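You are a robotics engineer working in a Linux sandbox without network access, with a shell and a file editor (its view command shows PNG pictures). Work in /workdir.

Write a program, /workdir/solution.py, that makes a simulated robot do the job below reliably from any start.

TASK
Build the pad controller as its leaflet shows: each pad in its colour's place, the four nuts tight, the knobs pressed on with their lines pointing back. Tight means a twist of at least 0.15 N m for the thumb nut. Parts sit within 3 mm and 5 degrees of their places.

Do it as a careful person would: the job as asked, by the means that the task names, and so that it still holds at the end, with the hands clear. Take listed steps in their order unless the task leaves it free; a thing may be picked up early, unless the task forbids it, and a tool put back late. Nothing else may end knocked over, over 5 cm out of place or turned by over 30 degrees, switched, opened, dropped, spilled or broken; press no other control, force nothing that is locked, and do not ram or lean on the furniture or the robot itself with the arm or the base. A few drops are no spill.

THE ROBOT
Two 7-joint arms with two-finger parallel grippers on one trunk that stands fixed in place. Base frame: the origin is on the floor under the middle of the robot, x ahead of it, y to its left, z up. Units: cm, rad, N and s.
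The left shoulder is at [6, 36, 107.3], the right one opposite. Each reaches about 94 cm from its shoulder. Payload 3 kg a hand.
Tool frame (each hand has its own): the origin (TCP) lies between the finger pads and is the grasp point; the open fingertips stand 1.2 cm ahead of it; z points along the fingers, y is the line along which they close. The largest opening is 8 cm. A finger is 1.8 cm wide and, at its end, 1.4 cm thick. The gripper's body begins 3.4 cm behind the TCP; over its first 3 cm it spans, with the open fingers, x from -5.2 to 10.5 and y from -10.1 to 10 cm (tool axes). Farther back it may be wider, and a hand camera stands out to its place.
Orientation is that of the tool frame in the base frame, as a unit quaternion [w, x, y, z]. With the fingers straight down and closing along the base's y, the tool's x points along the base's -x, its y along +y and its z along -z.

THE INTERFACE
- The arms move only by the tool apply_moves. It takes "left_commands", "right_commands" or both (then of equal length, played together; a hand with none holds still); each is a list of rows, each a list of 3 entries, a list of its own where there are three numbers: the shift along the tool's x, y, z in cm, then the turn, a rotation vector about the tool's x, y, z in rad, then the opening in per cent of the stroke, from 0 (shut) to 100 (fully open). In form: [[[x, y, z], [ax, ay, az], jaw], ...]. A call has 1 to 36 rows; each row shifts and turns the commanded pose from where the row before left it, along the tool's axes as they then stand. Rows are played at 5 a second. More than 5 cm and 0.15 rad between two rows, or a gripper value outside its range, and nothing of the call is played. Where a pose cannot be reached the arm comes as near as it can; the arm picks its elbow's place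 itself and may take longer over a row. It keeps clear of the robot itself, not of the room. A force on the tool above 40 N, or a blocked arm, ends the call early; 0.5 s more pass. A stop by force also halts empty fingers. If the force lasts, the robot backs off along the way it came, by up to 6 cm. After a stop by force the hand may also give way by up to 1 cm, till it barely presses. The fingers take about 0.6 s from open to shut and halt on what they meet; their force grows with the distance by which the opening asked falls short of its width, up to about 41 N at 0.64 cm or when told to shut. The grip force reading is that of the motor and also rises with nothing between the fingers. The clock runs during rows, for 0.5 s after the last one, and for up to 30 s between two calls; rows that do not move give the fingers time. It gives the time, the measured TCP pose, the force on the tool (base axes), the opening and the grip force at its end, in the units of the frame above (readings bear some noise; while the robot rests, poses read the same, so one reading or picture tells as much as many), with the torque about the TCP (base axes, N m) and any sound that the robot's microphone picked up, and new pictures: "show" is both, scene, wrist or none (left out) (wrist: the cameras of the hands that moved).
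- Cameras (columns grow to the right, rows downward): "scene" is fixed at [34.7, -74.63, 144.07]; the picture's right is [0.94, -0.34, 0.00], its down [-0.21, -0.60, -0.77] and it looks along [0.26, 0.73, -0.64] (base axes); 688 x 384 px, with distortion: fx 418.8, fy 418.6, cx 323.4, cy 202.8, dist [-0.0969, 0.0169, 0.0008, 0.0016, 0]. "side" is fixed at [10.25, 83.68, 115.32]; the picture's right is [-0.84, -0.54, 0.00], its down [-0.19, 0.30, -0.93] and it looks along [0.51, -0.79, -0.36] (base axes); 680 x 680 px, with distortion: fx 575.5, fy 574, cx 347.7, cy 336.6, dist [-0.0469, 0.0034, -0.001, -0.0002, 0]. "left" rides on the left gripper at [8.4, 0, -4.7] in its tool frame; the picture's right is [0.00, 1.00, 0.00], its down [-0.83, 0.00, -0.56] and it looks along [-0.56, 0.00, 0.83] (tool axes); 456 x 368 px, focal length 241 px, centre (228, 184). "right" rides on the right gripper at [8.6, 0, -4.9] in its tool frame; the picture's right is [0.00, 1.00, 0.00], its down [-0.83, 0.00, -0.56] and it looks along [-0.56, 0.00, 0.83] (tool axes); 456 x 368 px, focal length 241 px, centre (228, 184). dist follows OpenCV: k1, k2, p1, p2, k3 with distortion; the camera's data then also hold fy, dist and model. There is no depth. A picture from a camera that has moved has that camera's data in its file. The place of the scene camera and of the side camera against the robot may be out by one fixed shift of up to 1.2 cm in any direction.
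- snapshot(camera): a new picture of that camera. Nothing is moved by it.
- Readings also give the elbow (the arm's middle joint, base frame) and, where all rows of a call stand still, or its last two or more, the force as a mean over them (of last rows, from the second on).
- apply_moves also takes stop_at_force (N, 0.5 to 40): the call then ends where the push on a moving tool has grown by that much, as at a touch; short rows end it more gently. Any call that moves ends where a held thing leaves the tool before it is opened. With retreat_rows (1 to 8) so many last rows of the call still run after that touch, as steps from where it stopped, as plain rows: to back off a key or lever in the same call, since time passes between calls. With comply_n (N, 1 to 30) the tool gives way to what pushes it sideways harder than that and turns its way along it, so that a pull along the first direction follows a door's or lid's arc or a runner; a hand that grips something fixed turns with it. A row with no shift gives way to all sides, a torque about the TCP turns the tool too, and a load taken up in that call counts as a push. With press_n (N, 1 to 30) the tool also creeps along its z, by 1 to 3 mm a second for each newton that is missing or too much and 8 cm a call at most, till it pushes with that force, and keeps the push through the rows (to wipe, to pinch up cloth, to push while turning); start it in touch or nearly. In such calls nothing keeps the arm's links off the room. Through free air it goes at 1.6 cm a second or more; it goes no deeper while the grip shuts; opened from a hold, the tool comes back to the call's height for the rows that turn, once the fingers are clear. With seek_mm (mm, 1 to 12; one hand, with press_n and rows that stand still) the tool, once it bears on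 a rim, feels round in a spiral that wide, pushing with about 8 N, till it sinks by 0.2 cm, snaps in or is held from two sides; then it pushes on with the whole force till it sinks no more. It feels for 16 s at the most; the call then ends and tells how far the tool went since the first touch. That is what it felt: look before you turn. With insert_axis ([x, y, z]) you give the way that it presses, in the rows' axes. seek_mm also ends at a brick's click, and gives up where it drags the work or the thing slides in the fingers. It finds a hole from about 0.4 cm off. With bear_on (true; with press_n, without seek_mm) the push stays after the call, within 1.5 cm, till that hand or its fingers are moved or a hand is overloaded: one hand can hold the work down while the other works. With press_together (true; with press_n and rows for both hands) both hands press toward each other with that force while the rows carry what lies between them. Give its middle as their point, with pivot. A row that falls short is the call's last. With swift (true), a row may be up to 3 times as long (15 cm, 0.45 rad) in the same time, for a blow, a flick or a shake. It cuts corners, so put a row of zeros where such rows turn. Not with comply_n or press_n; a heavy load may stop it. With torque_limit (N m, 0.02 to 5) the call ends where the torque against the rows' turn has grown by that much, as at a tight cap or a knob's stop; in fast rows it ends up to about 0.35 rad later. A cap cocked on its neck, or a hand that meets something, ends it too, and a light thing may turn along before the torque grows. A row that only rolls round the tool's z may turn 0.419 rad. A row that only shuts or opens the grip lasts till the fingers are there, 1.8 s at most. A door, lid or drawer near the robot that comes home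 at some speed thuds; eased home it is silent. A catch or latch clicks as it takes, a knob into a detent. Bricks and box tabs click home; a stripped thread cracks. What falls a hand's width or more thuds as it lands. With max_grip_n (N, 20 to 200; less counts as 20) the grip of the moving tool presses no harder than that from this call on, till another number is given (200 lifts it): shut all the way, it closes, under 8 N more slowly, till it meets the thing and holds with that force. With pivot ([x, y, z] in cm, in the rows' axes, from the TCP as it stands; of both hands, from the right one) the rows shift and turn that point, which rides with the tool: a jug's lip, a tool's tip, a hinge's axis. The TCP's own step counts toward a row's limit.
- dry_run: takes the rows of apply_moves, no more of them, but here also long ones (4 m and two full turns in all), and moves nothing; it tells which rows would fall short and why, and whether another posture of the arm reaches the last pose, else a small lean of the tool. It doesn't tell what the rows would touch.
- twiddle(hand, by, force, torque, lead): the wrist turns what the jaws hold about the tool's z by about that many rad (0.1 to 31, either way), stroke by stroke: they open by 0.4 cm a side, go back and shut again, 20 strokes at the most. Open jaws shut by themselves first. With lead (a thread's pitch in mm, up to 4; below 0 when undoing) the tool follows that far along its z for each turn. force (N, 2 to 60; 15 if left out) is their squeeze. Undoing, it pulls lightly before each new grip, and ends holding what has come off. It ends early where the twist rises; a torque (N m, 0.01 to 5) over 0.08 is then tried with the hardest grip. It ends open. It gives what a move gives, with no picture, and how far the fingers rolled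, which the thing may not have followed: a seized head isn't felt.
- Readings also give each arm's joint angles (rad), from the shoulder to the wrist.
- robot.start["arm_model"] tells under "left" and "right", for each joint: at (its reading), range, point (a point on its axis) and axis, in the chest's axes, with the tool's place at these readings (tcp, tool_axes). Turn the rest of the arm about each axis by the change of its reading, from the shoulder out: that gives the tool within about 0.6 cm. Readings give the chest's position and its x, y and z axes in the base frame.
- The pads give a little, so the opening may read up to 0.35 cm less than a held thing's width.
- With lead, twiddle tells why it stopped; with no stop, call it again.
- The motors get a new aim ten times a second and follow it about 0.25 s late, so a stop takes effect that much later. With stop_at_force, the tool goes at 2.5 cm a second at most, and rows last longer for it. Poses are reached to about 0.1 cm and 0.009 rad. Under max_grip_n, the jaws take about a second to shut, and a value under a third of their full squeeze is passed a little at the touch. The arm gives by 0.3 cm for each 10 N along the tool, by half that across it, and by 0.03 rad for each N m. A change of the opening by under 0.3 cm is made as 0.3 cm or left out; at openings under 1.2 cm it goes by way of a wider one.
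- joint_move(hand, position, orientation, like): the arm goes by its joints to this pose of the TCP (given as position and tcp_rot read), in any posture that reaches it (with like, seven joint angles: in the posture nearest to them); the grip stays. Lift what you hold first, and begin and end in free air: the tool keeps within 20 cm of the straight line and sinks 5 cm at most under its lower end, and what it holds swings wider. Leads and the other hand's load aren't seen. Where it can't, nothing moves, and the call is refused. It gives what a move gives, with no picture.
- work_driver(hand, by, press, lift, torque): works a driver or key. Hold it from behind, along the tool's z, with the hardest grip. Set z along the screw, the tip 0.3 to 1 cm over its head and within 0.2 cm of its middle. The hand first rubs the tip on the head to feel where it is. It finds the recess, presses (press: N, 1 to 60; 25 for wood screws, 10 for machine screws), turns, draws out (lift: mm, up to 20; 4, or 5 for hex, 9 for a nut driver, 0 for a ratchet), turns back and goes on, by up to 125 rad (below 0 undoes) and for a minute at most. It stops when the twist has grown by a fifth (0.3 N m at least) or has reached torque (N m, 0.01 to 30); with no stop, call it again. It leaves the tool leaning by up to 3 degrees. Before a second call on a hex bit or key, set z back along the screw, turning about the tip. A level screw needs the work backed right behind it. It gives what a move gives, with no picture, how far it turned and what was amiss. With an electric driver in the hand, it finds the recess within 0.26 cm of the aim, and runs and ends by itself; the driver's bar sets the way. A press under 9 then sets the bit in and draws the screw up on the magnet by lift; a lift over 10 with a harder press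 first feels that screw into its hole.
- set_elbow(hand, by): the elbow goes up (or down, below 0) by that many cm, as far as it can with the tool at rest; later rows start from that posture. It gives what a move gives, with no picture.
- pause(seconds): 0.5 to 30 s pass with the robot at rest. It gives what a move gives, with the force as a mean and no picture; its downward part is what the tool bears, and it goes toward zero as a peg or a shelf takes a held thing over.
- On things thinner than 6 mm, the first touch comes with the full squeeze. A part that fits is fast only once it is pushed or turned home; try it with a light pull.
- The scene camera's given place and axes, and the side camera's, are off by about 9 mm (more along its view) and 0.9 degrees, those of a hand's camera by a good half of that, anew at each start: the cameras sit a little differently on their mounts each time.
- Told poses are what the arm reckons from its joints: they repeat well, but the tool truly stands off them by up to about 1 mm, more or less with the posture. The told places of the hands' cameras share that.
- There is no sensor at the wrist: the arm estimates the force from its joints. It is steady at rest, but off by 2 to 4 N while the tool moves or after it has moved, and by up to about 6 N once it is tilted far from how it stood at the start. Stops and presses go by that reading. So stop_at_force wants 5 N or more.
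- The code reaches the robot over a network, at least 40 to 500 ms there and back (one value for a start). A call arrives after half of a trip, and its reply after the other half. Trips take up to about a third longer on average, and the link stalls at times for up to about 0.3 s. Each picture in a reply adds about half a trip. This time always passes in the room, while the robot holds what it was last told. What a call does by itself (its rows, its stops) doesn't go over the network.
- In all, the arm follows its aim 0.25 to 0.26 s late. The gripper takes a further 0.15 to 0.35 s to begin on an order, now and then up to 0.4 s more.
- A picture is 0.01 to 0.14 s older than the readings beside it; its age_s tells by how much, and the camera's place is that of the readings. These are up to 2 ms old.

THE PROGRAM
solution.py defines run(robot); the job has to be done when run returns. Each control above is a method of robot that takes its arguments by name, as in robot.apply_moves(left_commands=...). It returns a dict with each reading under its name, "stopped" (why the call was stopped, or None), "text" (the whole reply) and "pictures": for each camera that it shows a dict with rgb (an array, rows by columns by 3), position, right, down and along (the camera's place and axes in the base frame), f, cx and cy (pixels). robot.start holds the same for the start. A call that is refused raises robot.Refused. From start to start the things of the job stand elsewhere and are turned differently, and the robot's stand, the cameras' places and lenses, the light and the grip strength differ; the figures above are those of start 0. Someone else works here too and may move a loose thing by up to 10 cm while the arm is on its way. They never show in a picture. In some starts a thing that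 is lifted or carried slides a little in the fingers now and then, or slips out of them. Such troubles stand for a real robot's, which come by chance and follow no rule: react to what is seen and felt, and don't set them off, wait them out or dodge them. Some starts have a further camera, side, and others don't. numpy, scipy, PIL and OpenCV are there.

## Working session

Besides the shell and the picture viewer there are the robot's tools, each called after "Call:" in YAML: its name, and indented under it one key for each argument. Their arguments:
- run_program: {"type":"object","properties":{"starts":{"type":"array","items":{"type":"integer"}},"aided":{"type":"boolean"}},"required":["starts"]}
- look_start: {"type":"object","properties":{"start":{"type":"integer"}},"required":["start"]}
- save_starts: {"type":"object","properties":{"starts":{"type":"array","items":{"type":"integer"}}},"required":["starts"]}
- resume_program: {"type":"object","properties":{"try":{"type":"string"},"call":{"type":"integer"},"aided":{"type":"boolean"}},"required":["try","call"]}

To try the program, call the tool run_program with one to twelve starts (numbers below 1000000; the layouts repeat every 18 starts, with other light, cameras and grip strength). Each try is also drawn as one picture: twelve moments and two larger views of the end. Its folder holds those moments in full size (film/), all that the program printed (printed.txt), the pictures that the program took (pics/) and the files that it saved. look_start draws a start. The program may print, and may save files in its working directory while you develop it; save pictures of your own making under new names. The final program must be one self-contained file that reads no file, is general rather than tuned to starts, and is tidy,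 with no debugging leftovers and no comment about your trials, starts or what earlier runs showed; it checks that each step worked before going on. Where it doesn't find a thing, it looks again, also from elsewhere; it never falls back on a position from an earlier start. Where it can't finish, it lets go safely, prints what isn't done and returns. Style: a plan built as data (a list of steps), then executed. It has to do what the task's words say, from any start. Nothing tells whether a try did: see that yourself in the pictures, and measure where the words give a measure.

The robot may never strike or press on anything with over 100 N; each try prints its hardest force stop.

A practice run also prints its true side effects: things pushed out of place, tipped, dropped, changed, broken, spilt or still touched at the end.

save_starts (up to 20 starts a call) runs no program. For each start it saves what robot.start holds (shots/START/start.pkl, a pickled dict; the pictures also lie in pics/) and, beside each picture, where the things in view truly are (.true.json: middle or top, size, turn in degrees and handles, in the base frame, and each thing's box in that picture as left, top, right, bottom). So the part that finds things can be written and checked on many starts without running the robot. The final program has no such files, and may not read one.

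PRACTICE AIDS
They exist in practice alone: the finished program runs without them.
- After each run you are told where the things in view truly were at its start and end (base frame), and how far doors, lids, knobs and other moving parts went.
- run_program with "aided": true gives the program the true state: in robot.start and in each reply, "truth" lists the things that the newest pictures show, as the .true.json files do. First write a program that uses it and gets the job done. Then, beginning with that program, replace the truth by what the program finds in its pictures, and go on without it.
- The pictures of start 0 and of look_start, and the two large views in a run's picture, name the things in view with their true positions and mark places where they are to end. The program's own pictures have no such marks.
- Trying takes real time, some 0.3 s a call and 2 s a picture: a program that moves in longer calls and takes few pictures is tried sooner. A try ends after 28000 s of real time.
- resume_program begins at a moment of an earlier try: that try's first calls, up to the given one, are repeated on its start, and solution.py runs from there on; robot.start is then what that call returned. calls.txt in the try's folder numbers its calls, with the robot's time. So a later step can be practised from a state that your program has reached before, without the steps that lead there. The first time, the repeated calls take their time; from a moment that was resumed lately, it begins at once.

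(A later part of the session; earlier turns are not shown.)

```bash
cd /workdir; for s in 0 1 3 13; do echo "-- $s"; sed -n '/== tighten/,$p' runs/030_start$s/log.txt | grep "==\|KT\|!!\|inspect \(nut\|knob\)\|twiddle f\|STOP\|wiggle \[" | cut -c1-200; done
```

```text
-- 0
 233 == tighten nut 1 513.8
 277   STOP apply_moves stopped in row 5 (left hand): the held thing left the tool; the commanded pose is now the measured one None
 277 !! the nut has slipped out of the fingers
 277 == recover
 284 !! in recover the right hand didn't get where it was sent
 284 == recover
 286 !! in recover the right hand didn't get where it was sent
 286 == recover
 293 == tighten nut 1 657.7
 338   inspect nut 0.585 [72.825 19.107 77.285 y-1.593 t0.000 0.000] askew -1.9 true [72.9 19.2 77.9] -164.0 tilt 0 [77.2, 78.7]
 390   STOP twiddle the twist at the wrist rose to the torque asked for None
 390   twiddle fingers rolled: 0.035; strokes: 2; stopped: the twist at the wrist rose to the torque asked for [72.84, 19.1, 78.52] -3.063 [0.19, 0.08, -0.15]
 402   inspect nut 0.070 [72.813 19.128 76.770 y-1.579 t0.000 0.000] askew -1.1 true [72.9 19.2 77.5] 171.0 tilt 0 [76.7, 78.2]
 402 == tighten nut 4 906.2
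 429   inspect nut 0.518 [63.111 -3.112 77.218 y-1.542 t0.000 0.000] askew 0.7 true [63.1 -3.2 77.9] 64.0 tilt 0 [77.2, 78.7]
 476   STOP twiddle the twist at the wrist rose to the torque asked for None
 476   twiddle fingers rolled: 0.035; strokes: 2; stopped: the twist at the wrist rose to the torque asked for [63.15, -3.2, 78.36] 1.77 [-0.04, 0.49, -0.04]
 488   inspect nut -0.005 [63.121 -3.113 76.695 y-1.582 t0.000 0.000] askew -1.6 true [63.1 -3.2 77.5] 39.0 tilt 0 [76.7, 78.2]
 488 == press on knob 1 1108.8
 522   inspect knob 0.145 [72.743 13.224 76.845 y-1.598 t0.000 0.000] askew -2.6 true [72.8 13.3 77.7] -90.0 tilt 0 [76.8, 78.6]
 522 == press on knob 2 1175.9
 551   inspect knob 0.127 [72.834 8.041 76.827 y-1.594 t0.000 0.000] askew -2.3 true [72.9  8.1 77.7] -90.0 tilt 0 [76.8, 78.6]
 559 KT 1 0 [-0.09, 0.0, 0.11] [-1.8 -0.9 -0.6] [ 0.022  0.03  -0.     0.002 -0.002 -0.013] true [72.9  8.1 77.7] -91.0 tilt 0 [76.8, 78.6]
 560 KT 1 1 [0.05, -0.13, 0.21] [-1.6 -1.3 -0.4] [ 0.002  0.03  -0.     0.    -0.002 -0.011] true [72.9  8.1 77.7] -91.0 tilt 0 [76.8, 78.6]
 561 KT 1 2 [0.02, -0.07, 0.21] [-1.7  0.1 -0.3] [ 0.012  0.03  -0.    -0.002 -0.004 -0.011] true [72.9  8.1 77.7] -91.0 tilt 0 [76.8, 78.6]
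 562 KT 1 3 [0.1, -0.11, 0.2] [-2.3 -1.   0.3] [ 0.022  0.03  -0.    -0.003  0.006 -0.004] true [72.9  8.1 77.7] -91.0 tilt 0 [76.8, 78.6]
 569   inspect knob 0.122 [72.856 8.008 76.822 y-1.583 t0.000 0.000] askew -1.7 true [72.9  8.1 77.7] -91.0 tilt 0 [76.8, 78.6]
 569 == press on knob 3 1269.9
 578   STOP apply_moves stopped in row 24 (left hand): the held thing left the tool; the commanded pose is now the measured one None
 578 !! the knob has slipped out of the fingers
 578 == recover
 594 == press on knob 3 1333.7
 607   STOP apply_moves stopped in row 4 (left hand): the force on the tool changed by as much as was asked; the commanded pose now lies on the row's line, as far along as the tool got None
 610 !! the fingers met something beside the knob
 610 == recover
 616 == press on knob 3 1390.0
 629   STOP apply_moves stopped in row 4 (left hand): the force on the tool changed by as much as was asked; the commanded pose now lies on the row's line, as far along as the tool got None
 632 !! the fingers met something beside the knob
 632 == recover
 638 == press on knob 3 1447.1
 651   STOP apply_moves stopped in row 4 (left hand): the force on the tool changed by as much as was asked; the commanded pose now lies on the row's line, as far along as the tool got None
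 654 !! the fingers met something beside the knob
 654 == recover
 660 == press on knob 3 1503.8
 673   STOP apply_moves stopped in row 4 (left hand): the force on the tool changed by as much as was asked; the commanded pose now lies on the row's line, as far along as the tool got None
 676 !! the fingers met something beside the knob
 676 == recover
 682 == press on knob 3 1561.0
 695   STOP apply_moves stopped in row 4 (left hand): the force on the tool changed by as much as was asked; the commanded pose now lies on the row's line, as far along as the tool got None
 698 !! the fingers met something beside the knob
 698 == recover
 705 == press on knob 3 1619.4
 716 !! the knob isn't as it was seen
 716 == recover
 723 == press on knob 3 1672.5
 734 !! the knob isn't as it was seen
-- 1
 204 == tighten nut 1 405.1
 231   inspect nut 0.461 [71.517 4.307 77.161 y-1.563 t0.000 0.000] askew -0.0 true [71.5  4.3 77.9] -171.0 tilt 0 [77.2, 78.7]
 273   twiddle fingers rolled: 10.647; strokes: 8 [71.44, 4.28, 78.28] -0.375 [-0.06, 0.31, 0.01]
 274   STOP twiddle the twist at the wrist rose to the torque asked for None
 274   twiddle fingers rolled: 0.035; strokes: 2; stopped: the twist at the wrist rose to the torque asked for [71.44, 4.27, 78.29] -0.323 [0.13, 0.24, -0.03]
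 286   inspect nut -0.025 [71.468 4.301 76.675 y-1.577 t0.000 0.000] askew -0.8 true [71.4  4.3 77.5] 173.0 tilt 0 [76.7, 78.2]
 286 == tighten nut 4 641.6
 309   inspect nut 0.474 [61.607 -17.927 77.174 y-1.527 t0.000 0.000] askew 2.0 true [ 61.6 -17.9  77.9] -118.0 tilt 0 [77.2, 78.7]
 356   STOP twiddle the twist at the wrist rose to the torque asked for None
 356   twiddle fingers rolled: 0.942; strokes: 3; stopped: the twist at the wrist rose to the torque asked for [61.54, -17.92, 78.48] -0.611 [-0.09, 0.12, -0.2]
 368   inspect nut -0.002 [61.627 -17.928 76.698 y-1.563 t0.000 0.000] askew -0.1 true [ 61.6 -17.9  77.5] -134.0 tilt 0 [76.7, 78.2]
 368 == press on knob 1 819.1
 378 !! the left hand didn't get where it was sent
 378 == recover
 394 == press on knob 1 877.0
 427   inspect knob 0.039 [71.339 -1.582 76.739 y-1.528 t0.000 0.000] askew 2.1 true [48.6 27.8 74.9] -33.0 tilt 0 [74.0, 75.8]
 427 == press on knob 2 926.7
 479   inspect knob 0.031 [71.435 -6.788 76.731 y-1.528 t0.000 0.000] askew 2.0 true [71.4 -6.8 77.7] -88.0 tilt 0 [76.8, 78.6]
 487 KT 1 0 [0.07, 0.17, 0.29] [ 0.6 -0.5 -0.3] [-0.012  0.013  0.01   0.005  0.005 -0.008] true [71.4 -6.8 77.7] -89.0 tilt 0 [76.8, 78.6]
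 488 KT 1 1 [-0.01, 0.11, 0.25] [ 0.4 -0.1  1. ] [-0.022  0.023  0.01   0.003  0.005 -0.01 ] true [71.4 -6.8 77.7] -89.0 tilt 0 [76.8, 78.6]
 489 KT 1 2 [-0.11, 0.21, 0.27] [0.6 1.  2.4] [-0.032  0.023  0.01   0.003  0.003 -0.01 ] true [71.4 -6.8 77.7] -89.0 tilt 0 [76.8, 78.6]
 490 KT 1 3 [0.09, 0.19, 0.15] [ 0.2 -1.6  2.1] [-0.032  0.033  0.     0.001  0.003 -0.003] true [71.4 -6.8 77.7] -89.0 tilt 0 [76.8, 78.6]
 497   inspect knob 0.033 [71.432 -6.790 76.733 y-1.533 t0.000 0.000] askew 1.7 true [71.4 -6.8 77.7] -88.0 tilt 0 [76.8, 78.6]
 497 == press on knob 3 1053.5
 549   inspect knob 0.050 [71.401 -11.899 76.750 y-1.551 t0.000 0.000] askew 0.7 true [ 71.4 -11.9  77.7] -89.0 tilt 0 [76.8, 78.6]
 557 KT 2 0 [-0.03, 0.21, -0.02] [ 2.3 -0.4 -0.7] [-0.012  0.012  0.078  0.002  0.     0.001] true [ 71.4 -11.9  77.8] -89.0 tilt 0 [76.9, 78.7]
 558 KT 2 1 [-0.02, 0.19, -0.02] [ 2.   0.1 -5.5] [-0.012  0.012  0.248  0.002  0.     0.001] true [ 71.4 -11.9  77.9] -89.0 tilt 0 [77.0, 78.8]
 559 KT 2 2 [-0.05, 0.17, 0.03] [ 1.8  0.7 -6. ] [ 0.008 -0.028  0.298 -0.     0.002 -0.001] true [ 71.4 -11.9  78. ] -89.0 tilt 1 [77.1, 78.9]
 560 KT 2 3 [-0.05, 0.1, -0.02] [ 1.1  1.6 -7.7] [ 0.008 -0.018  0.268 -0.     0.002 -0.001] true [ 71.4 -11.9  78.3] -89.0 tilt 1 [77.3, 79.2]
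 567   inspect knob 0.055 [71.462 -11.902 76.755 y-1.544 t0.000 0.000] askew 1.1 true [ 71.5 -11.9  77.7] -89.0 tilt 0 [76.8, 78.6]
-- 3
 194 == tighten nut 1 376.6
 220   inspect nut 0.488 [65.441 9.242 77.188 y-1.542 t0.000 0.000] askew 0.7 true [65.4  9.2 77.9] 115.0 tilt 0 [77.2, 78.7]
 267   STOP twiddle the twist at the wrist rose to the torque asked for None
 267   twiddle fingers rolled: 4.538; strokes: 6; stopped: the twist at the wrist rose to the torque asked for [65.4, 9.23, 78.28] 0.103 [-0.63, 0.08, 0.1]
 279   inspect nut 0.015 [65.439 9.252 76.715 y-1.581 t0.000 0.000] askew -1.5 true [65.4  9.2 77.5] 91.0 tilt 0 [76.7, 78.2]
 279 == tighten nut 4 577.6
 298 !! the right hand didn't get where it was sent
 298 == recover
 299 !! in recover the right hand didn't get where it was sent
 299 == recover
 300 !! in recover the right hand didn't get where it was sent
 300 == recover
 301 !! in recover the right hand didn't get where it was sent
 301 == recover
 302 !! in recover the right hand didn't get where it was sent
 302 == recover
 303 !! in recover the right hand didn't get where it was sent
 303 == recover
 304 !! in recover the right hand didn't get where it was sent
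 304 == recover
 305 !! in recover the right hand didn't get where it was sent
-- 13
 206 == tighten nut 1 434.0
 210 !! the nut isn't as it was seen
 210 == recover
 217 == tighten nut 1 468.3
 241   inspect nut 0.455 [63.597 9.116 77.155 y-1.689 t0.000 0.000] askew -6.8 true [63.6  9.1 77.9] -19.0 tilt 0 [77.2, 78.7]
 283   twiddle fingers rolled: 6.144; strokes: 8 [63.53, 9.03, 78.33] -0.248 [0.26, -0.07, -0.19]
 284   STOP twiddle the twist at the wrist rose to the torque asked for None
 284   twiddle fingers rolled: 5.69; strokes: 9; stopped: the twist at the wrist rose to the torque asked for [63.55, 9.08, 78.28] -0.667 [0.24, -0.28, -0.19]
 296   inspect nut -0.024 [63.542 9.130 76.676 y-1.645 t0.000 0.000] askew -4.3 true [63.5  9.1 77.5] -34.0 tilt 0 [76.7, 78.2]
 296 == tighten nut 4 756.6
 322   inspect nut 0.469 [53.513 -13.096 77.169 y-1.571 t0.000 0.000] askew -0.1 true [ 53.5 -13.1  77.9] 108.0 tilt 0 [77.2, 78.7]
 369   STOP twiddle the twist at the wrist rose to the torque asked for None
 369   twiddle fingers rolled: 7.173; strokes: 9; stopped: the twist at the wrist rose to the torque asked for [53.43, -13.17, 78.45] -2.463 [0.26, -0.24, 0.03]
 381   inspect nut -0.044 [53.539 -13.146 76.656 y-1.521 t0.000 0.000] askew 2.8 true [ 53.5 -13.2  77.5] 95.0 tilt 0 [76.7, 78.2]
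 381 == press on knob 1 1010.2
 415   inspect knob 0.109 [63.368 3.078 76.809 y-1.580 t0.000 0.000] askew -0.6 true [63.4  3.1 77.7] -90.0 tilt 0 [76.8, 78.6]
 415 == press on knob 2 1081.4
 465   inspect knob 0.163 [63.361 -2.129 76.863 y-1.586 t0.000 0.000] askew -0.9 true [63.4  3.1 77.7] -90.0 tilt 0 [76.8, 78.6]
 473 KT 1 0 [0.01, -0.16, 0.24] [-1.8 -0.9  0.1] [-0.012 -0.016 -0.     0.003  0.006 -0.003] true [63.4  3.1 77.7] -91.0 tilt 0 [76.8, 78.6]
 474 KT 1 1 [0.0, -0.11, 0.46] [-1.3 -1.2  0.5] [-0.022 -0.016 -0.     0.004  0.006 -0.006] true [63.4  3.1 77.7] -91.0 tilt 0 [76.8, 78.6]
 475 KT 1 2 [-0.16, 0.02, 0.3] [-0.3 -0.7  0.5] [-0.032 -0.016 -0.     0.004  0.006 -0.008] true [63.4  3.1 77.7] -91.0 tilt 0 [76.8, 78.6]
 476 KT 1 3 [-0.02, -0.09, 0.49] [-1.9 -0.3  1.2] [ 0.008 -0.036 -0.     0.002  0.006 -0.003] true [63.4  3.1 77.7] -91.0 tilt 0 [76.8, 78.6]
 483   inspect knob 0.135 [63.403 -2.135 76.835 y-1.590 t0.000 0.000] askew -1.1 true [63.4  3.1 77.7] -91.0 tilt 0 [76.8, 78.6]
 483 == press on knob 3 1212.9
 512   inspect knob 0.278 [63.417 -7.387 76.978 y-1.551 t0.000 0.000] askew 1.1 true [63.4 -7.3 77.8] -89.0 tilt 0 [76.9, 78.7]
 516 KT 2 0 [-0.12, 0.07, 0.23] [-0.7 -0.8  0.8] [ 0.003 -0.001  0.03  -0.001 -0.001 -0.   ] true [63.4 -7.4 78.1] -89.0 tilt 1 [77.1, 79.0]
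 517 KT 2 1 [-0.05, -0.02, 0.07] [-0.3 -0.8  0.3] [ 0.003 -0.001  0.03  -0.001 -0.001 -0.   ] true [63.4 -7.4 78.2] -89.0 tilt 1 [77.3, 79.2]
 518 KT 2 2 [0.05, 0.06, 0.08] [-0.7 -1.8  0.9] [ 0.023  0.009  0.03  -0.001 -0.001 -0.   ] true [63.4 -7.4 78.4] -89.0 tilt 1 [77.5, 79.4]
 519 KT 2 3 [0.01, 0.03, 0.05] [-0.5 -2.2  0.8] [ 0.003 -0.001  0.05  -0.001 -0.001 -0.   ] true [63.4 -7.4 78.6] -89.0 tilt 1 [77.7, 79.5]
 526   inspect knob 0.276 [63.451 -7.391 76.976 y-1.599 t0.000 0.000] askew -1.6 true [63.4 -7.3 77.8] -92.0 tilt 0 [76.9, 78.7]
```

```bash
cd /workdir && wc -l src/*.py && cat src/a_head.py src/b_picture.py src/c_hand.py
```

```text
  140 src/a_head.py
  304 src/b_picture.py
  169 src/c_hand.py
  163 src/d_sight.py
  142 src/e_scene.py
  235 src/f_moves.py
  458 src/g_job.py
 1611 total
"""Builds the pad controller: board, pads, face plate, thumb nuts and knobs.

Lengths are in cm, angles in rad. A pose is a 4 x 4 matrix. The kit's axes are those of someone who sits before the
controller: x to the right, y to the back, z up. Board and plate have their origin in the middle of their top face,
the base in the middle of its floor, small parts in the middle of their foot.
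"""
from collections import Counter, namedtuple
from contextlib import suppress
from dataclasses import dataclass
from functools import cached_property, partial
from itertools import permutations, product

import cv2
import numpy as np
from scipy.spatial.transform import Rotation

# ---------------------------------------------------------------- the kit and the robot

SHEET = (12.4, 7.3)  # half sizes of board and plate
POCKETS = [((column - 1.5) * 4.4, -row * 4.4) for row in range(2) for column in range(4)]  # back row first
STUDS = [(-11.1, 5.0), (11.1, 5.0), (-11.1, -5.0), (11.1, -5.0)]
SHAFTS = [(-5.2, 4.9), (0.0, 4.9), (5.2, 4.9)]
TRESTLE_HEIGHT, FLOOR_HEIGHT = 2.0, 1.6  # over the table
THICKNESS = {"board": 0.16, "plate": 0.2}
SEAT = {"board": 0.16, "plate": 1.1}  # of their top faces over the base's floor, once they are in place
GRID_HEIGHT = 0.3
PITCH = 0.08  # of the studs' thread
BLOCKS = {  # what is solid: middle, half sizes and top
    "base": [((0, 0), (12.6, 6.0), 0), ((-13, 0), (0.45, 7.3), 1.05), ((13, 0), (0.45, 7.3), 1.05),
             *((stud, (0.4, 0.4), 2.3) for stud in STUDS)],
    "board": [((0, 0), SHEET, GRID_HEIGHT), *((shaft, (0.6, 0.6), 2.4) for shaft in SHAFTS)],
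    "plate": [((0, 0), SHEET, 0)],
}
PADS = ("red", "yellow", "blue", "purple")

Kind = namedtuple("Kind", "radius height width areas")  # width: in the grip; areas: least and most seen from above
KINDS = {"nut": Kind(0.985, 1.5, 1.9, (1.2, 7.5)), "knob": Kind(1.05, 1.8, 1.87, (1.5, 7.5)),
         **dict.fromkeys(PADS, Kind(1.62, 1.5, 2.85, (3.5, 19)))}

TABLE = 74.0  # each hand's heights are corrected so that the table top lies here
TIP = 1.2  # of the fingers, ahead of the TCP
LENS_AXES = Rotation.from_euler("zy", [np.pi / 2, -0.5973]).as_matrix()  # right, down and along in the tool's axes


# ---------------------------------------------------------------- geometry

def turn(vector):
    return cv2.Rodrigues(np.asarray(vector, float))[0]


def turn_vector(matrix):
    return Rotation.from_matrix(matrix).as_rotvec()


def pose_of(place, axes=None):
    pose = np.eye(4)
    pose[:3, 3] = place
    if axes is not None:
        pose[:3, :3] = axes
    return pose


def level_pose(x, y, z, yaw=0.0):
    return pose_of([x, y, z], turn([0, 0, yaw]))


def tool_pose(place, yaw=0.0, lean=0.0, lean_way=None):
    """Fingers down with the camera looking along yaw; the fingertips then lean out towards lean_way."""
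    way = yaw if lean_way is None else lean_way
    tilt = turn(lean * np.array([np.sin(way), -np.cos(way), 0]))
    return pose_of(place, tilt @ turn([0, 0, yaw]) @ np.diag([-1.0, 1.0, -1.0]))


def moved(pose, shift):
    return pose_of(shift) @ pose


def nudged(pose, change):
    """The pose shifted and turned along its own axes."""
    return pose @ pose_of(change[:3], turn(change[3:6]))


def swung(pose, change):
    """The pose shifted along, and turned in its place about, the room's axes."""
    return pose_of(pose[:3, 3] + change[:3], turn(change[3:6]) @ pose[:3, :3])


def inverse(pose):
    return pose_of(-pose[:3, :3].T @ pose[:3, 3], pose[:3, :3].T)


def carry(pose, points):
    return np.asarray(points, float) @ pose[:3, :3].T + pose[:3, 3]


def yaw_of(pose):
    return np.arctan2(-pose[0, 1], pose[1, 1])


def tilt_of(pose):
    return np.arctan2(np.hypot(pose[0, 2], pose[1, 2]), pose[2, 2])


def wrap(angle, period=2 * np.pi):
    return (angle + period / 2) % period - period / 2


def unit(vectors):
    return vectors / np.maximum(np.linalg.norm(vectors, axis=-1, keepdims=True), 1e-9)


def apart(a, b):
    """The level distance of two places."""
    return float(np.hypot(a[0] - b[0], a[1] - b[1]))


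def around(count):
    return np.linspace(0, 2 * np.pi, count, endpoint=False)


def corners(*spans):
    return np.array(list(product(*spans)), float)


def box(middle, half, low, high):
    return corners(*((centre - size, centre + size) for centre, size in zip(middle, half)), (low, high))


def drum(*rings):
    """The corners of a round solid, given by radii and their heights."""
    return np.array([(radius * np.cos(angle), radius * np.sin(angle), z) for radius, z in rings for angle in around(24)])


BODIES = {  # the small parts as convex pieces
    "nut": [drum((0.985, 0.4), (0.985, 1.48)), drum((0.45, 0), (0.45, 0.4))], "knob": [drum((1.06, 0), (0.96, 1.78))],
    **dict.fromkeys(PADS, [np.vstack([box((0, 0), (1.61, 1.61), 0, 0.1), box((0, 0), (1.4, 1.4), 1.4, 1.5)])]),
}
MOUNT = pose_of([8.6, 0, -4.9], LENS_AXES)  # where a hand's camera is meant to sit, in the tool's frame


# ---------------------------------------------------------------- pictures and edges

# Each colour as the logarithms of red to green and of blue to green; white and black differ in brightness alone.
CHROMAS = {"red": (2.17, -0.21), "yellow": (0.4, -2.28), "blue": (-0.93, 1.07), "purple": (0.74, 1.35),
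           "green": (-1.79, -1.08), "brass": (0.38, -1.2), "wood": (0.47, -0.6), "teal": (-1.6, 0.1),
           "orange": (1.25, -1.6), "white": (0.03, -0.05)}
COLOURS = [*CHROMAS, "black"]


@dataclass
class Lens:
    """What is learnt of a hand's camera: how it sits off its told place, and its white balance."""
    error: np.ndarray
    gains: np.ndarray


class Picture:
    def __init__(self, data, lens, place, opening):
        axes = Rotation.from_matrix(np.stack([data["right"], data["down"], data["along"]], axis=1)).as_matrix()
        self.lens, self.tool, self.opening = lens, pose_of(place, axes @ MOUNT[:3, :3].T), opening
        self.focal, self.middle = data["f"], np.array([data["cx"], data["cy"]])
        self.raw = (data["rgb"].astype(np.float32) / 255) ** 2.2
        self.tones = {}

    @property
    def light(self):
        return self.raw * self.lens.gains.astype(np.float32)

    @property
    def told(self):
        return self.tool @ MOUNT

    @property
    def eye(self):
        return nudged(self.told, self.lens.error)

    def toned(self, tone):
        if tone not in self.tones:
            self.tones[tone] = tone(cv2.GaussianBlur(self.light, (0, 0), 0.5))
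        return self.tones[tone]

    @cached_property
    def labels(self):
        logs = np.log(cv2.GaussianBlur(self.light, (0, 0), 0.8) + 0.002)
        chroma = logs[..., [0, 2]] - logs[..., 1:2]
        labels = np.argmin([((chroma - centre) ** 2).sum(axis=-1) for centre in np.float32([*CHROMAS.values()])], 0)
        wood = logs[labels == COLOURS.index("wood"), 1]
        dark = logs[..., 1] < (np.percentile(wood, 35) if len(wood) else -2.8) + 0.7
        return np.where(dark & (labels == COLOURS.index("white")), COLOURS.index("black"), labels)

    def shows(self, *colours):
        return np.isin(self.labels, [COLOURS.index(colour) for colour in colours])

    def cover(self, solids):
        """Where convex solids, each given by its corners, show in the picture."""
        mask = np.zeros(self.raw.shape[:2], np.uint8)
        for solid in solids:
            if carry(inverse(self.eye), solid)[:, 2].min() > 0.5:
                cv2.fillConvexPoly(mask, cv2.convexHull(self.project(solid).astype(np.int32)), 1)
        return mask > 0

    @cached_property
    def woodwork(self):
        """Where wooden things show; they are redder than the table."""
        hue = np.log(cv2.GaussianBlur(self.light, (0, 0), 2.5) + 0.002) @ np.float32([1, -1.7, 0.7])
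        wood = self.shows("wood") & (self.raw[..., 0] < 0.65)
        return opened(wood & (hue > (np.median(hue[wood]) if wood.any() else 0) + 0.075), 7)

    def project(self, points, eye=None):
        seen = carry(inverse(self.eye if eye is None else eye), points)
        return self.middle + self.focal * seen[..., :2] / np.maximum(seen[..., 2:], 0.1)

    def on_level(self, pixels, z):
        rays = np.insert((np.asarray(pixels, float) - self.middle) / self.focal, 2, 1.0, axis=-1) @ self.eye[:3, :3].T
        return self.eye[:3, 3] + rays * (z - self.eye[2, 3]) / np.minimum(rays[..., 2:], -1e-3)

    def free(self, hidden=()):
        """1 where neither the gripper nor one of the hidden solids shows."""
        solids = list(hidden)
        for side in (-1, 1):
            inner = self.opening / 2 - 0.15
            tip = corners((-1.1, 1.1), (side * inner, side * (inner + 1.75)), (-0.9, TIP + 0.15))
            root = corners((-1.4, 1.4), (side * inner, side * (inner + 3.1)), (-3.6,))
            solids.append(carry(self.tool, np.vstack([tip, root])))
        return cv2.erode(np.uint8(~self.cover(solids)), np.ones((7, 7), np.uint8), borderValue=0)


def white_balance(pictures):
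    """The gains that make the gripper's fingers grey."""
    whites = []
    for picture in pictures:
        fingers = picture.raw[cv2.erode(1 - picture.free(), np.ones((15, 15), np.uint8), borderValue=0) > 0]
        whites.append(np.median(fingers[fingers.mean(axis=1) > np.percentile(fingers.mean(axis=1), 60)], axis=0))
    white = np.median(whites, axis=0)
    return white[1] / white


def opened(mask, size):
    """The mask without what is thinner than size."""
    return cv2.morphologyEx(np.uint8(mask), cv2.MORPH_OPEN, np.ones((size, size), np.uint8)) > 0


def grown(mask, size):
    return cv2.dilate(np.uint8(mask), np.ones((size, size), np.uint8)) > 0


def sample(image, pixels):
    """The image at the given pixels (rows x columns x 2); 0 outside it."""
    pixels = np.clip(pixels - 0.5, -9, 9999).astype(np.float32)
    return cv2.remap(image, pixels[..., 0], pixels[..., 1], cv2.INTER_LINEAR)


# An edge sample is a row: its point, its direction, the radius of a rod whose flank it is (else 0), the normal of a
# wall that must face away from the camera (else 0), and the mix of red, green and blue that is higher on its left.
BRIGHT = np.array([1, 1, 1]) / 3
GREEN = np.array([-1.0, 1.0, 0.0])
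BLUE = np.array([0.0, 0.0, 1.0])
WARM = np.array([1.0, 0.0, -1.0])


def samples(points, along, mix, radius=0.0, wall=0.0):
    rows = np.zeros((len(points), 13))
    rows[:, :3], rows[:, 3:6], rows[:, 6], rows[:, 7:10], rows[:, 10:] = points, along, radius, wall, mix
    return rows


def line(start, end, count, mix, wall=0, radius=0.0):
    """A straight edge; wall is 1 where a wall falls away on its right and -1 where one does on its left."""
    start, end = np.array(start, float), np.array(end, float)
    along = unit(end - start)
    points = start + np.linspace(0.6, count - 0.6, count)[:, None] / count * (end - start)
    return samples(points, along, mix, radius, wall * np.cross(along, [0, 0, 1]))


def square(middle, half, z, count, mix, wall=0):
    ends = [(middle[0] + a * half[0], middle[1] + b * half[1], z) for a, b in ((-1, -1), (1, -1), (1, 1), (-1, 1))]
    return np.vstack([line(ends[k], ends[(k + 1) % 4], count, mix, wall) for k in range(4)])


def circle(middle, radius, z, count, mix, wall=0):
    angles = around(count)
    out = np.stack([np.cos(angles), np.sin(angles), np.zeros(count)], axis=1)
    return samples([*middle, z] + radius * out, np.cross([0, 0, 1], out), mix, 0.0, wall * out)


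def rod(middle, radius, low, high, count, mix):
    ends = (*middle, low), (*middle, high)
    return np.vstack([line(*ends, count, mix, radius=radius), line(*ends[::-1], count, mix, radius=radius)])


def outline(pieces, mix, pose, picture):
    """The edge that convex pieces at this pose have against their background in the picture."""
    shadows = [np.float32(picture.project(carry(pose, piece))) for piece in pieces]
    rows = []
    for piece, shadow in zip(pieces, shadows):
        ring = piece[cv2.convexHull(shadow, clockwise=True, returnPoints=False)[:, 0]]
        steps = np.roll(ring, -1, axis=0) - ring
        ends = np.cumsum(np.linalg.norm(steps, axis=1))
        ways = np.arange(0.1, ends[-1], 0.22)
        sides = np.searchsorted(ends, ways)
        along = unit(steps[sides])
        points = (ring + steps)[sides] - (ends[sides] - ways)[:, None] * along
        others = [cv2.convexHull(other) for other in shadows if other is not shadow]
        shown = [all(cv2.pointPolygonTest(other, tuple(pixel), False) < 0 for other in others)
                 for pixel in picture.project(carry(pose, points))]
        rows.append(samples(points, along, mix)[shown])
    return np.vstack(rows)


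def edge_pixels(shape, pose, picture, eye):
    points, along = carry(pose, shape[:, :3]), shape[:, 3:6] @ pose[:3, :3].T
    points = points + shape[:, 6:7] * unit(np.cross(along, eye[:3, 3] - points))
    return picture.project(points, eye), points, along


Found = namedtuple("Found", "pixels normals seen good")


def search_edges(shape, pose, picture, light, free, span):
    """Looks across each edge sample, span pixels either way, for the nearest strong step."""
    eye = picture.eye
    pixels, points, along = edge_pixels(shape, pose, picture, eye)
    tangents = unit(picture.project(points + 0.01 * along) - pixels)
    normals = np.stack([tangents[:, 1], -tangents[:, 0]], axis=1)
    steps = np.arange(-span - 1, span + 1.01, 0.25)
    spots = pixels[:, None] + steps[:, None] * normals[:, None]
    profile = sum(sample(light, spots + side * tangents[:, None]) for side in (-0.8, 0, 0.8))
    level = profile.mean(axis=(1, 2)) + 0.01
    profile = np.einsum("nsc,nc->ns", profile, shape[:, 10:])
    rise, steps = profile[:, 4:] - profile[:, :-4], steps[2:-2]
    rise, steps = (rise[:, :-2] + rise[:, 1:-1] + rise[:, 2:]) / 3, steps[1:-1]
    peaks = (rise[:, 1:-1] >= rise[:, :-2]) & (rise[:, 1:-1] > rise[:, 2:])
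    best = 1 + np.argmax(peaks * rise[:, 1:-1] * np.exp(-0.4 * (steps[1:-1] / span) ** 2), axis=1)
    rows = np.arange(len(shape))
    before, top, after = (rise[rows, best + k] for k in (-1, 0, 1))
    offset = steps[best] + 0.125 * (before - after) / np.minimum(before - 2 * top + after, -1e-9)
    facing = np.einsum("nc,nc->n", shape[:, 7:10] @ pose[:3, :3].T, eye[:3, 3] - points)
    seen = (sample(free, pixels[:, None])[:, 0] > 0) & (facing <= 0)
    good = seen & peaks[rows, best - 1] & (top > 0.06 * level)
    return Found(pixels + np.clip(offset, -span, span)[:, None] * normals, normals, seen, good)


def hues(light):
    """A picture without its shading."""
    return light / (light.mean(axis=-1, keepdims=True) + 0.002)


def softened(light):
    """A picture in which dark things have edges as clear as bright ones."""
    return light ** 0.45


def dimmed(light):
    """A picture in which glints count for little."""
    return light ** 0.2


Fit = namedtuple("Fit", "pose share count")  # share: of the edge samples in view, those that lie on an edge
LEVEL, UPRIGHT, ANY = (0, 1, 5), (0, 1, 2, 5), (0, 1, 2, 3, 4, 5)


def fit(shape, pose, pictures, freedoms=LEVEL, spans=(6, 3, 2, 1.5), hidden=(), calibrate=False, tone=np.asarray):
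    """Moves the pose till the shape lies on the pictures' edges; with calibrate, the camera on its mount too.

    The shape is a table of edge samples, or a function that gives one for a pose and a picture.
    """
    count = len(freedoms)
    images = [(picture.toned(tone), picture.free(hidden)) for picture in pictures]
    stiffness = np.array([0.2, 0.2, 0.2, 10, 10, 10])[list(freedoms)]
    if calibrate:
        stiffness = np.r_[stiffness, 1, 1, 1, 30, 30, 30]

    def state(values):
        change = np.zeros(6)
        change[list(freedoms)] = values[:count]
        return swung(pose, change), values[count:] if calibrate else 0

    def misses(values):
        place, drift = state(values)
        return np.concatenate([
            ((edge_pixels(edges, place, picture, nudged(picture.told, picture.lens.error + drift))[0] - found.pixels)
             * found.normals).sum(axis=1)[found.good] for edges, picture, found in zip(shapes, pictures, finds)])

    for span in spans:
        shapes = [shape(pose, picture) if callable(shape) else shape for picture in pictures]
        finds = [search_edges(edges, pose, picture, *image, span)
                 for edges, picture, image in zip(shapes, pictures, images)]
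        values = np.zeros(len(stiffness))
        miss = misses(values)
        if len(miss) < 8:
            return Fit(pose, 0.0, 0)
        slopes = np.stack([(misses(1e-4 * row) - miss) / 1e-4 for row in np.eye(len(values))], axis=1)
        for scale in np.geomspace(span, max(0.3, span / 6), 8):
            weighed = slopes / (1 + ((miss + slopes @ values) / scale) ** 2)[:, None]
            values = -np.linalg.solve(weighed.T @ slopes + np.diag(stiffness ** 2), weighed.T @ miss)
        hits = int((abs(misses(values)) < 0.9).sum())
        pose, drift = state(values)
        pictures[0].lens.error = pictures[0].lens.error + drift
    return Fit(pose, hits / sum(found.seen.sum() for found in finds), hits)


def board_shape():
    edges = [square((0, 0), SHEET, 0, 16, GREEN, 1), square((0, -2.2), (9.22, 4.82), GRID_HEIGHT, 12, BRIGHT, 1)]
    edges += [square(pocket, (1.78, 1.78), GRID_HEIGHT, 6, -BRIGHT, -1) for pocket in POCKETS]
    return np.vstack(edges + [circle(stud, 0.4, 0, 12, -GREEN, -1) for stud in STUDS])


def plate_shape():
    edges = [square((0, 0), SHEET, 0, 36, BRIGHT, 1)]
    edges += [square(pocket, (1.575, 1.575), 0, 6, -BLUE, -1) for pocket in POCKETS]
    edges += [circle(shaft, 0.4, 0, 12, -BRIGHT, -1) for shaft in SHAFTS]
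    return np.vstack(edges + [circle(stud, 0.275, 0, 8, -BRIGHT, -1) for stud in STUDS])


def slab_shape():
    rims = [(a, b, z, wall) for a, b in (((-10, -6), (10, -6)), ((12.6, -5), (12.6, 5)))
            for z, wall in ((0, 1), (-0.6 if a[1] == b[1] else 1.05, -1))]
    return np.vstack([line((k * a[0], k * a[1], z), (k * b[0], k * b[1], z), 14, -WARM, wall)
                      for a, b, z, wall in rims for k in (-1, 1)])


def stud_shape(low, high):
    return np.vstack([rod(stud, 0.28, low, high, 6, BLUE) for stud in STUDS])


SHAPES = {"base": slab_shape(), "board": board_shape(), "plate": plate_shape()}

Looks = namedtuple("Looks", "tone mix top foot")  # of a small part; top and foot: the edges on those faces
LOOKS = {
    "nut": Looks(softened, (0, 2, -2.4), [circle((0, 0), 0.255, 1.48, 12, -BRIGHT), circle((0, 0), 0.985, 1.48, 24, BRIGHT, -1)],
                 [circle((0, 0), 0.255, 0, 12, BRIGHT), circle((0, 0), 0.985, 0.4, 24, -BRIGHT, -1)]),
    "knob": Looks(softened, -BRIGHT, [line((0.095, 0.2, 1.84), (0.095, 0.95, 1.84), 6, BRIGHT),
                                      line((-0.095, 0.95, 1.84), (-0.095, 0.2, 1.84), 6, BRIGHT)], []),
    "red": Looks(softened, (2, -2.8, 0), [], []), "yellow": Looks(softened, (-0.8, 2, -1.25), [], []),
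    "blue": Looks(dimmed, (-1.8, 0, 2), [], []), "purple": Looks(dimmed, (0, -1.9, 2), [], []),
}


def part_shape(name, pose, picture):
    looks, rise = LOOKS[name], unit(carry(inverse(pose), picture.eye[:3, 3]) - [0, 0, 1])[2]
    marks = looks.top if rise > 0.3 else looks.foot if rise < -0.3 else []
    return np.vstack([outline(BODIES[name], looks.mix, pose, picture), *marks])


# ---------------------------------------------------------------- the hands

class Trouble(Exception):
    """A step has gone wrong."""


Load = namedtuple("Load", "name pose width")  # what a hand holds: its pose in the tool's frame, and the grip's width


class Hand:
    def __init__(self, robot, name):
        self.robot, self.name = robot, name
        self.side = 1 if name == "left" else -1
        self.shoulder = np.array(robot.start["chest position"]) + [6, 36 * self.side, 0]
        self.home = tool_pose([35, 53 * self.side, TABLE + 31])
        self.lens, self.rise, self.load = Lens(np.zeros(6), np.ones(3)), 0.0, None
        self.missed = []  # poses that the arm has failed to reach
        self.read(robot.start)
        self.aim, self.jaw = self.pose, 8.0

    def read(self, reply):
        axes = Rotation.from_quat(np.roll(reply[f"{self.name}_tcp_rot"], -1)).as_matrix()
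        self.pose = pose_of(np.add(reply[f"{self.name}_position"], [0, 0, self.rise]), axes)
        self.width, self.force = reply[f"{self.name}_width"], np.array(reply[f"{self.name}_wrist_force"])
        self.reply = reply

    def has_dropped(self):
        return self.load is not None and self.width < self.load.width - 0.45

    def easy_yaw(self, place):
        """The yaw at which the wrist is in the middle of its range."""
        return np.arctan2(place[1] - self.shoulder[1], place[0] - self.shoulder[0]) - 0.785 * self.side

    def split(self, pose):
        """A tool pose as place, tilt and yaw, the yaw counted through the wrist's range."""
        axis = np.cross([0, 0, -1], pose[:3, 2])
        tilt = unit(axis) * np.arctan2(np.linalg.norm(axis), -pose[2, 2])
        easy = self.easy_yaw(pose[:3, 3])
        return np.r_[pose[:3, 3], tilt, easy + wrap(yaw_of(turn(-tilt) @ pose[:3, :3]) - easy)]

    def between(self, start, end, share):
        now = (1 - share) * self.split(start) + share * self.split(end)
        return pose_of(now[:3], turn(now[3:6]) @ tool_pose(now[:3], now[6])[:3, :3])

    def strain(self, pose):
        """By how many cm a pose lies beyond the arm's easy reach."""
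        wrist = pose[:3, 3] - 21.5 * pose[:3, 2] - self.shoulder
        stretch = np.linalg.norm(wrist - 8.8 * unit(wrist - (wrist @ pose[:3, 2]) * pose[:3, 2]))
        twist = abs(self.split(pose)[6] - self.easy_yaw(pose[:3, 3]))
        failures = sum(abs(pose - other)[:3, 3].max() < 4 and abs(pose - other)[:3, :3].max() < 0.3 for other in self.missed)
        return max(0.0, stretch - 68.7, 25 - stretch, 20 * (twist - 2.65), -self.side * wrist[1] - 63) + 0.1 * failures

    def reaches(self, place, spare=0.0):
        """Whether the fingers can take something at this place from straight above."""
        out = np.r_[spare * unit(np.subtract(place[:2], self.shoulder[:2])), 1.7]
        return self.strain(tool_pose(np.add(place, out), self.easy_yaw(place))) == 0

    def way(self, poses, step):
        """The poses of the rows that lead from the aim through the given poses."""
        for start, end in zip([self.aim, *poses], poses):
            span = self.split(end) - self.split(start)
            count = int(max(np.linalg.norm(span[:3]) / step, (np.linalg.norm(span[3:6]) + abs(span[6])) / 0.14)) + 1
            yield from (self.between(start, end, (row + 1) / count) for row in range(count))

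    def rows(self, poses, step):
        way = [self.aim, *self.way(poses, step)]
        changes = [inverse(before) @ after for before, after in zip(way, way[1:])]
        return [[change[:3, 3].tolist(), turn_vector(change[:3, :3]).tolist(), self.jaw / 0.08] for change in changes]

    def play(self, *poses, step=4.5, rest=0, **options):
        """Moves the aim through the poses in straight lines; False where the move was stopped or fell short."""
        rows = self.rows([*poses] + [poses[-1]] * rest, step)
        for first in range(0, len(rows), 36):
            self.read(self.robot.apply_moves(**{f"{self.name}_commands": rows[first:first + 36]}, **options))
            if self.reply["stopped"]:
                break
        miss = self.miss(poses[-1])
        arrived = not self.reply["stopped"] and np.linalg.norm(miss[:3]) < 1.4 and np.linalg.norm(miss[3:]) < 0.06
        self.aim = poses[-1] if arrived else self.pose
        if self.has_dropped():
            raise Trouble(f"the {self.load.name} has slipped out of the fingers")
        return arrived

    def go(self, *poses, step=4.5, rest=1, **options):
        """A move through free air. What the tool misses at its end is made up for in the next move."""
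        if not self.play(*poses, step=step, rest=rest, **options):
            self.missed.append(poses[-1])
            raise Trouble(f"the {self.name} hand didn't get where it was sent")
        miss = 0.6 * self.miss(self.aim)
        self.aim = pose_of(self.aim[:3, 3] - miss[:3], turn(-miss[3:]) @ self.aim[:3, :3])

    def miss(self, pose):
        return np.r_[pose[:3, 3] - self.pose[:3, 3], turn_vector(pose[:3, :3] @ self.pose[:3, :3].T)]

    def settle(self, pose, near=0.035, step=1.0):
        """Goes to the pose and makes up for the joints' friction."""
        for _ in range(5):
            miss = self.miss(pose)
            if np.linalg.norm(miss[:2]) < near and abs(miss[2]) < 0.08 and abs(miss[3:]).max() < 0.0035:
                break
            self.go(pose, step=step)

    def lower(self, goal, stride=0.25, lag=0.15):
        """Feels its way straight down to the goal; returns the height over it at which the tool comes to rest."""
        while self.aim[2, 3] > goal[2, 3] + 0.01:
            aside = 0.4 * self.miss(goal)[:2]
            if not self.play(moved(self.aim, [*aside, -min(stride, self.aim[2, 3] - goal[2, 3])]), step=0.3, rest=1):
                break
            if self.pose[2, 3] - self.aim[2, 3] > lag:
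                break
        return self.pose[2, 3] - goal[2, 3]

    def wiggle(self, goal, radius, twist):
        """Circles round the goal's place under a light push, so that a hole finds its pin."""
        middle = moved(goal, [0, 0, self.pose[2, 3] - 0.22 - goal[2, 3]])
        swings = np.sin(np.linspace(0, np.pi, 30)) ** 0.5
        self.play(*(swung(middle, size * np.r_[radius * np.cos(angle), radius * np.sin(angle), 0, 0, 0,
                                               twist * np.sin(1.6 * angle)])
                    for size, angle in zip(swings, 0.7 * np.arange(30))), rest=1)

    def ease_off(self):
        self.play(moved(self.aim, [0, 0, self.pose[2, 3] - self.aim[2, 3]]))

    def set_jaw(self, opening, **options):
        self.jaw = float(np.clip(opening, 0, 8))
        self.play(self.aim, **options)

    def release(self, opening):
        """Opens the fingers and draws them back."""
        self.load = None
        self.set_jaw(opening)
        self.play(nudged(self.aim, [0, 0, -0.8, 0, 0, 0]), step=0.4)
        self.go(nudged(self.aim, [0, 0, -3.2, 0, 0, 0]), step=1.5)

    def roll(self, by):
        """Turns the tool briskly about its own axis, clockwise as seen from the wrist."""
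        count = int(abs(by) / 0.4) + 1
        self.read(self.robot.apply_moves(**{f"{self.name}_commands": [[[0, 0, 0], [0, 0, by / count], self.jaw / 0.08]] * count}))
        self.aim = nudged(self.aim, [0, 0, 0, 0, 0, by])
        if self.reply["stopped"] or abs(self.miss(self.aim)[5]) > 0.1:
            self.aim = self.pose
            raise Trouble(f"the {self.name} wrist didn't turn as far as it should")

    def twiddle(self, by, **options):
        """Screws on what stands between the fingers; whether the torque has been reached."""
        self.read(self.robot.twiddle(hand=self.name, by=by, **options))
        self.aim, self.jaw = self.pose, self.width
        return "rose to the torque" in self.reply["text"]

    def picture(self):
        self.play(self.aim, show="wrist")
        return Picture(self.reply["pictures"][self.name], self.lens, self.pose[:3, 3], self.width)


def view_pose(target, distance, yaw, lean):
    """The tool pose at which the camera looks at the target."""
    axes = tool_pose(target, yaw, lean)[:3, :3]
    return pose_of(target - axes @ (distance * LENS_AXES[:, 2] + MOUNT[:3, 3]), axes)


def move_together(hands, shift, step):
    """Shifts both hands alike."""
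    rows = {f"{hand.name}_commands": hand.rows([moved(hand.aim, shift)] * 2, step) for hand in hands}
    reply = hands[0].robot.apply_moves(**rows)
    for hand in hands:
        hand.read(reply)
        hand.aim = hand.pose if reply["stopped"] else moved(hand.aim, shift)
```

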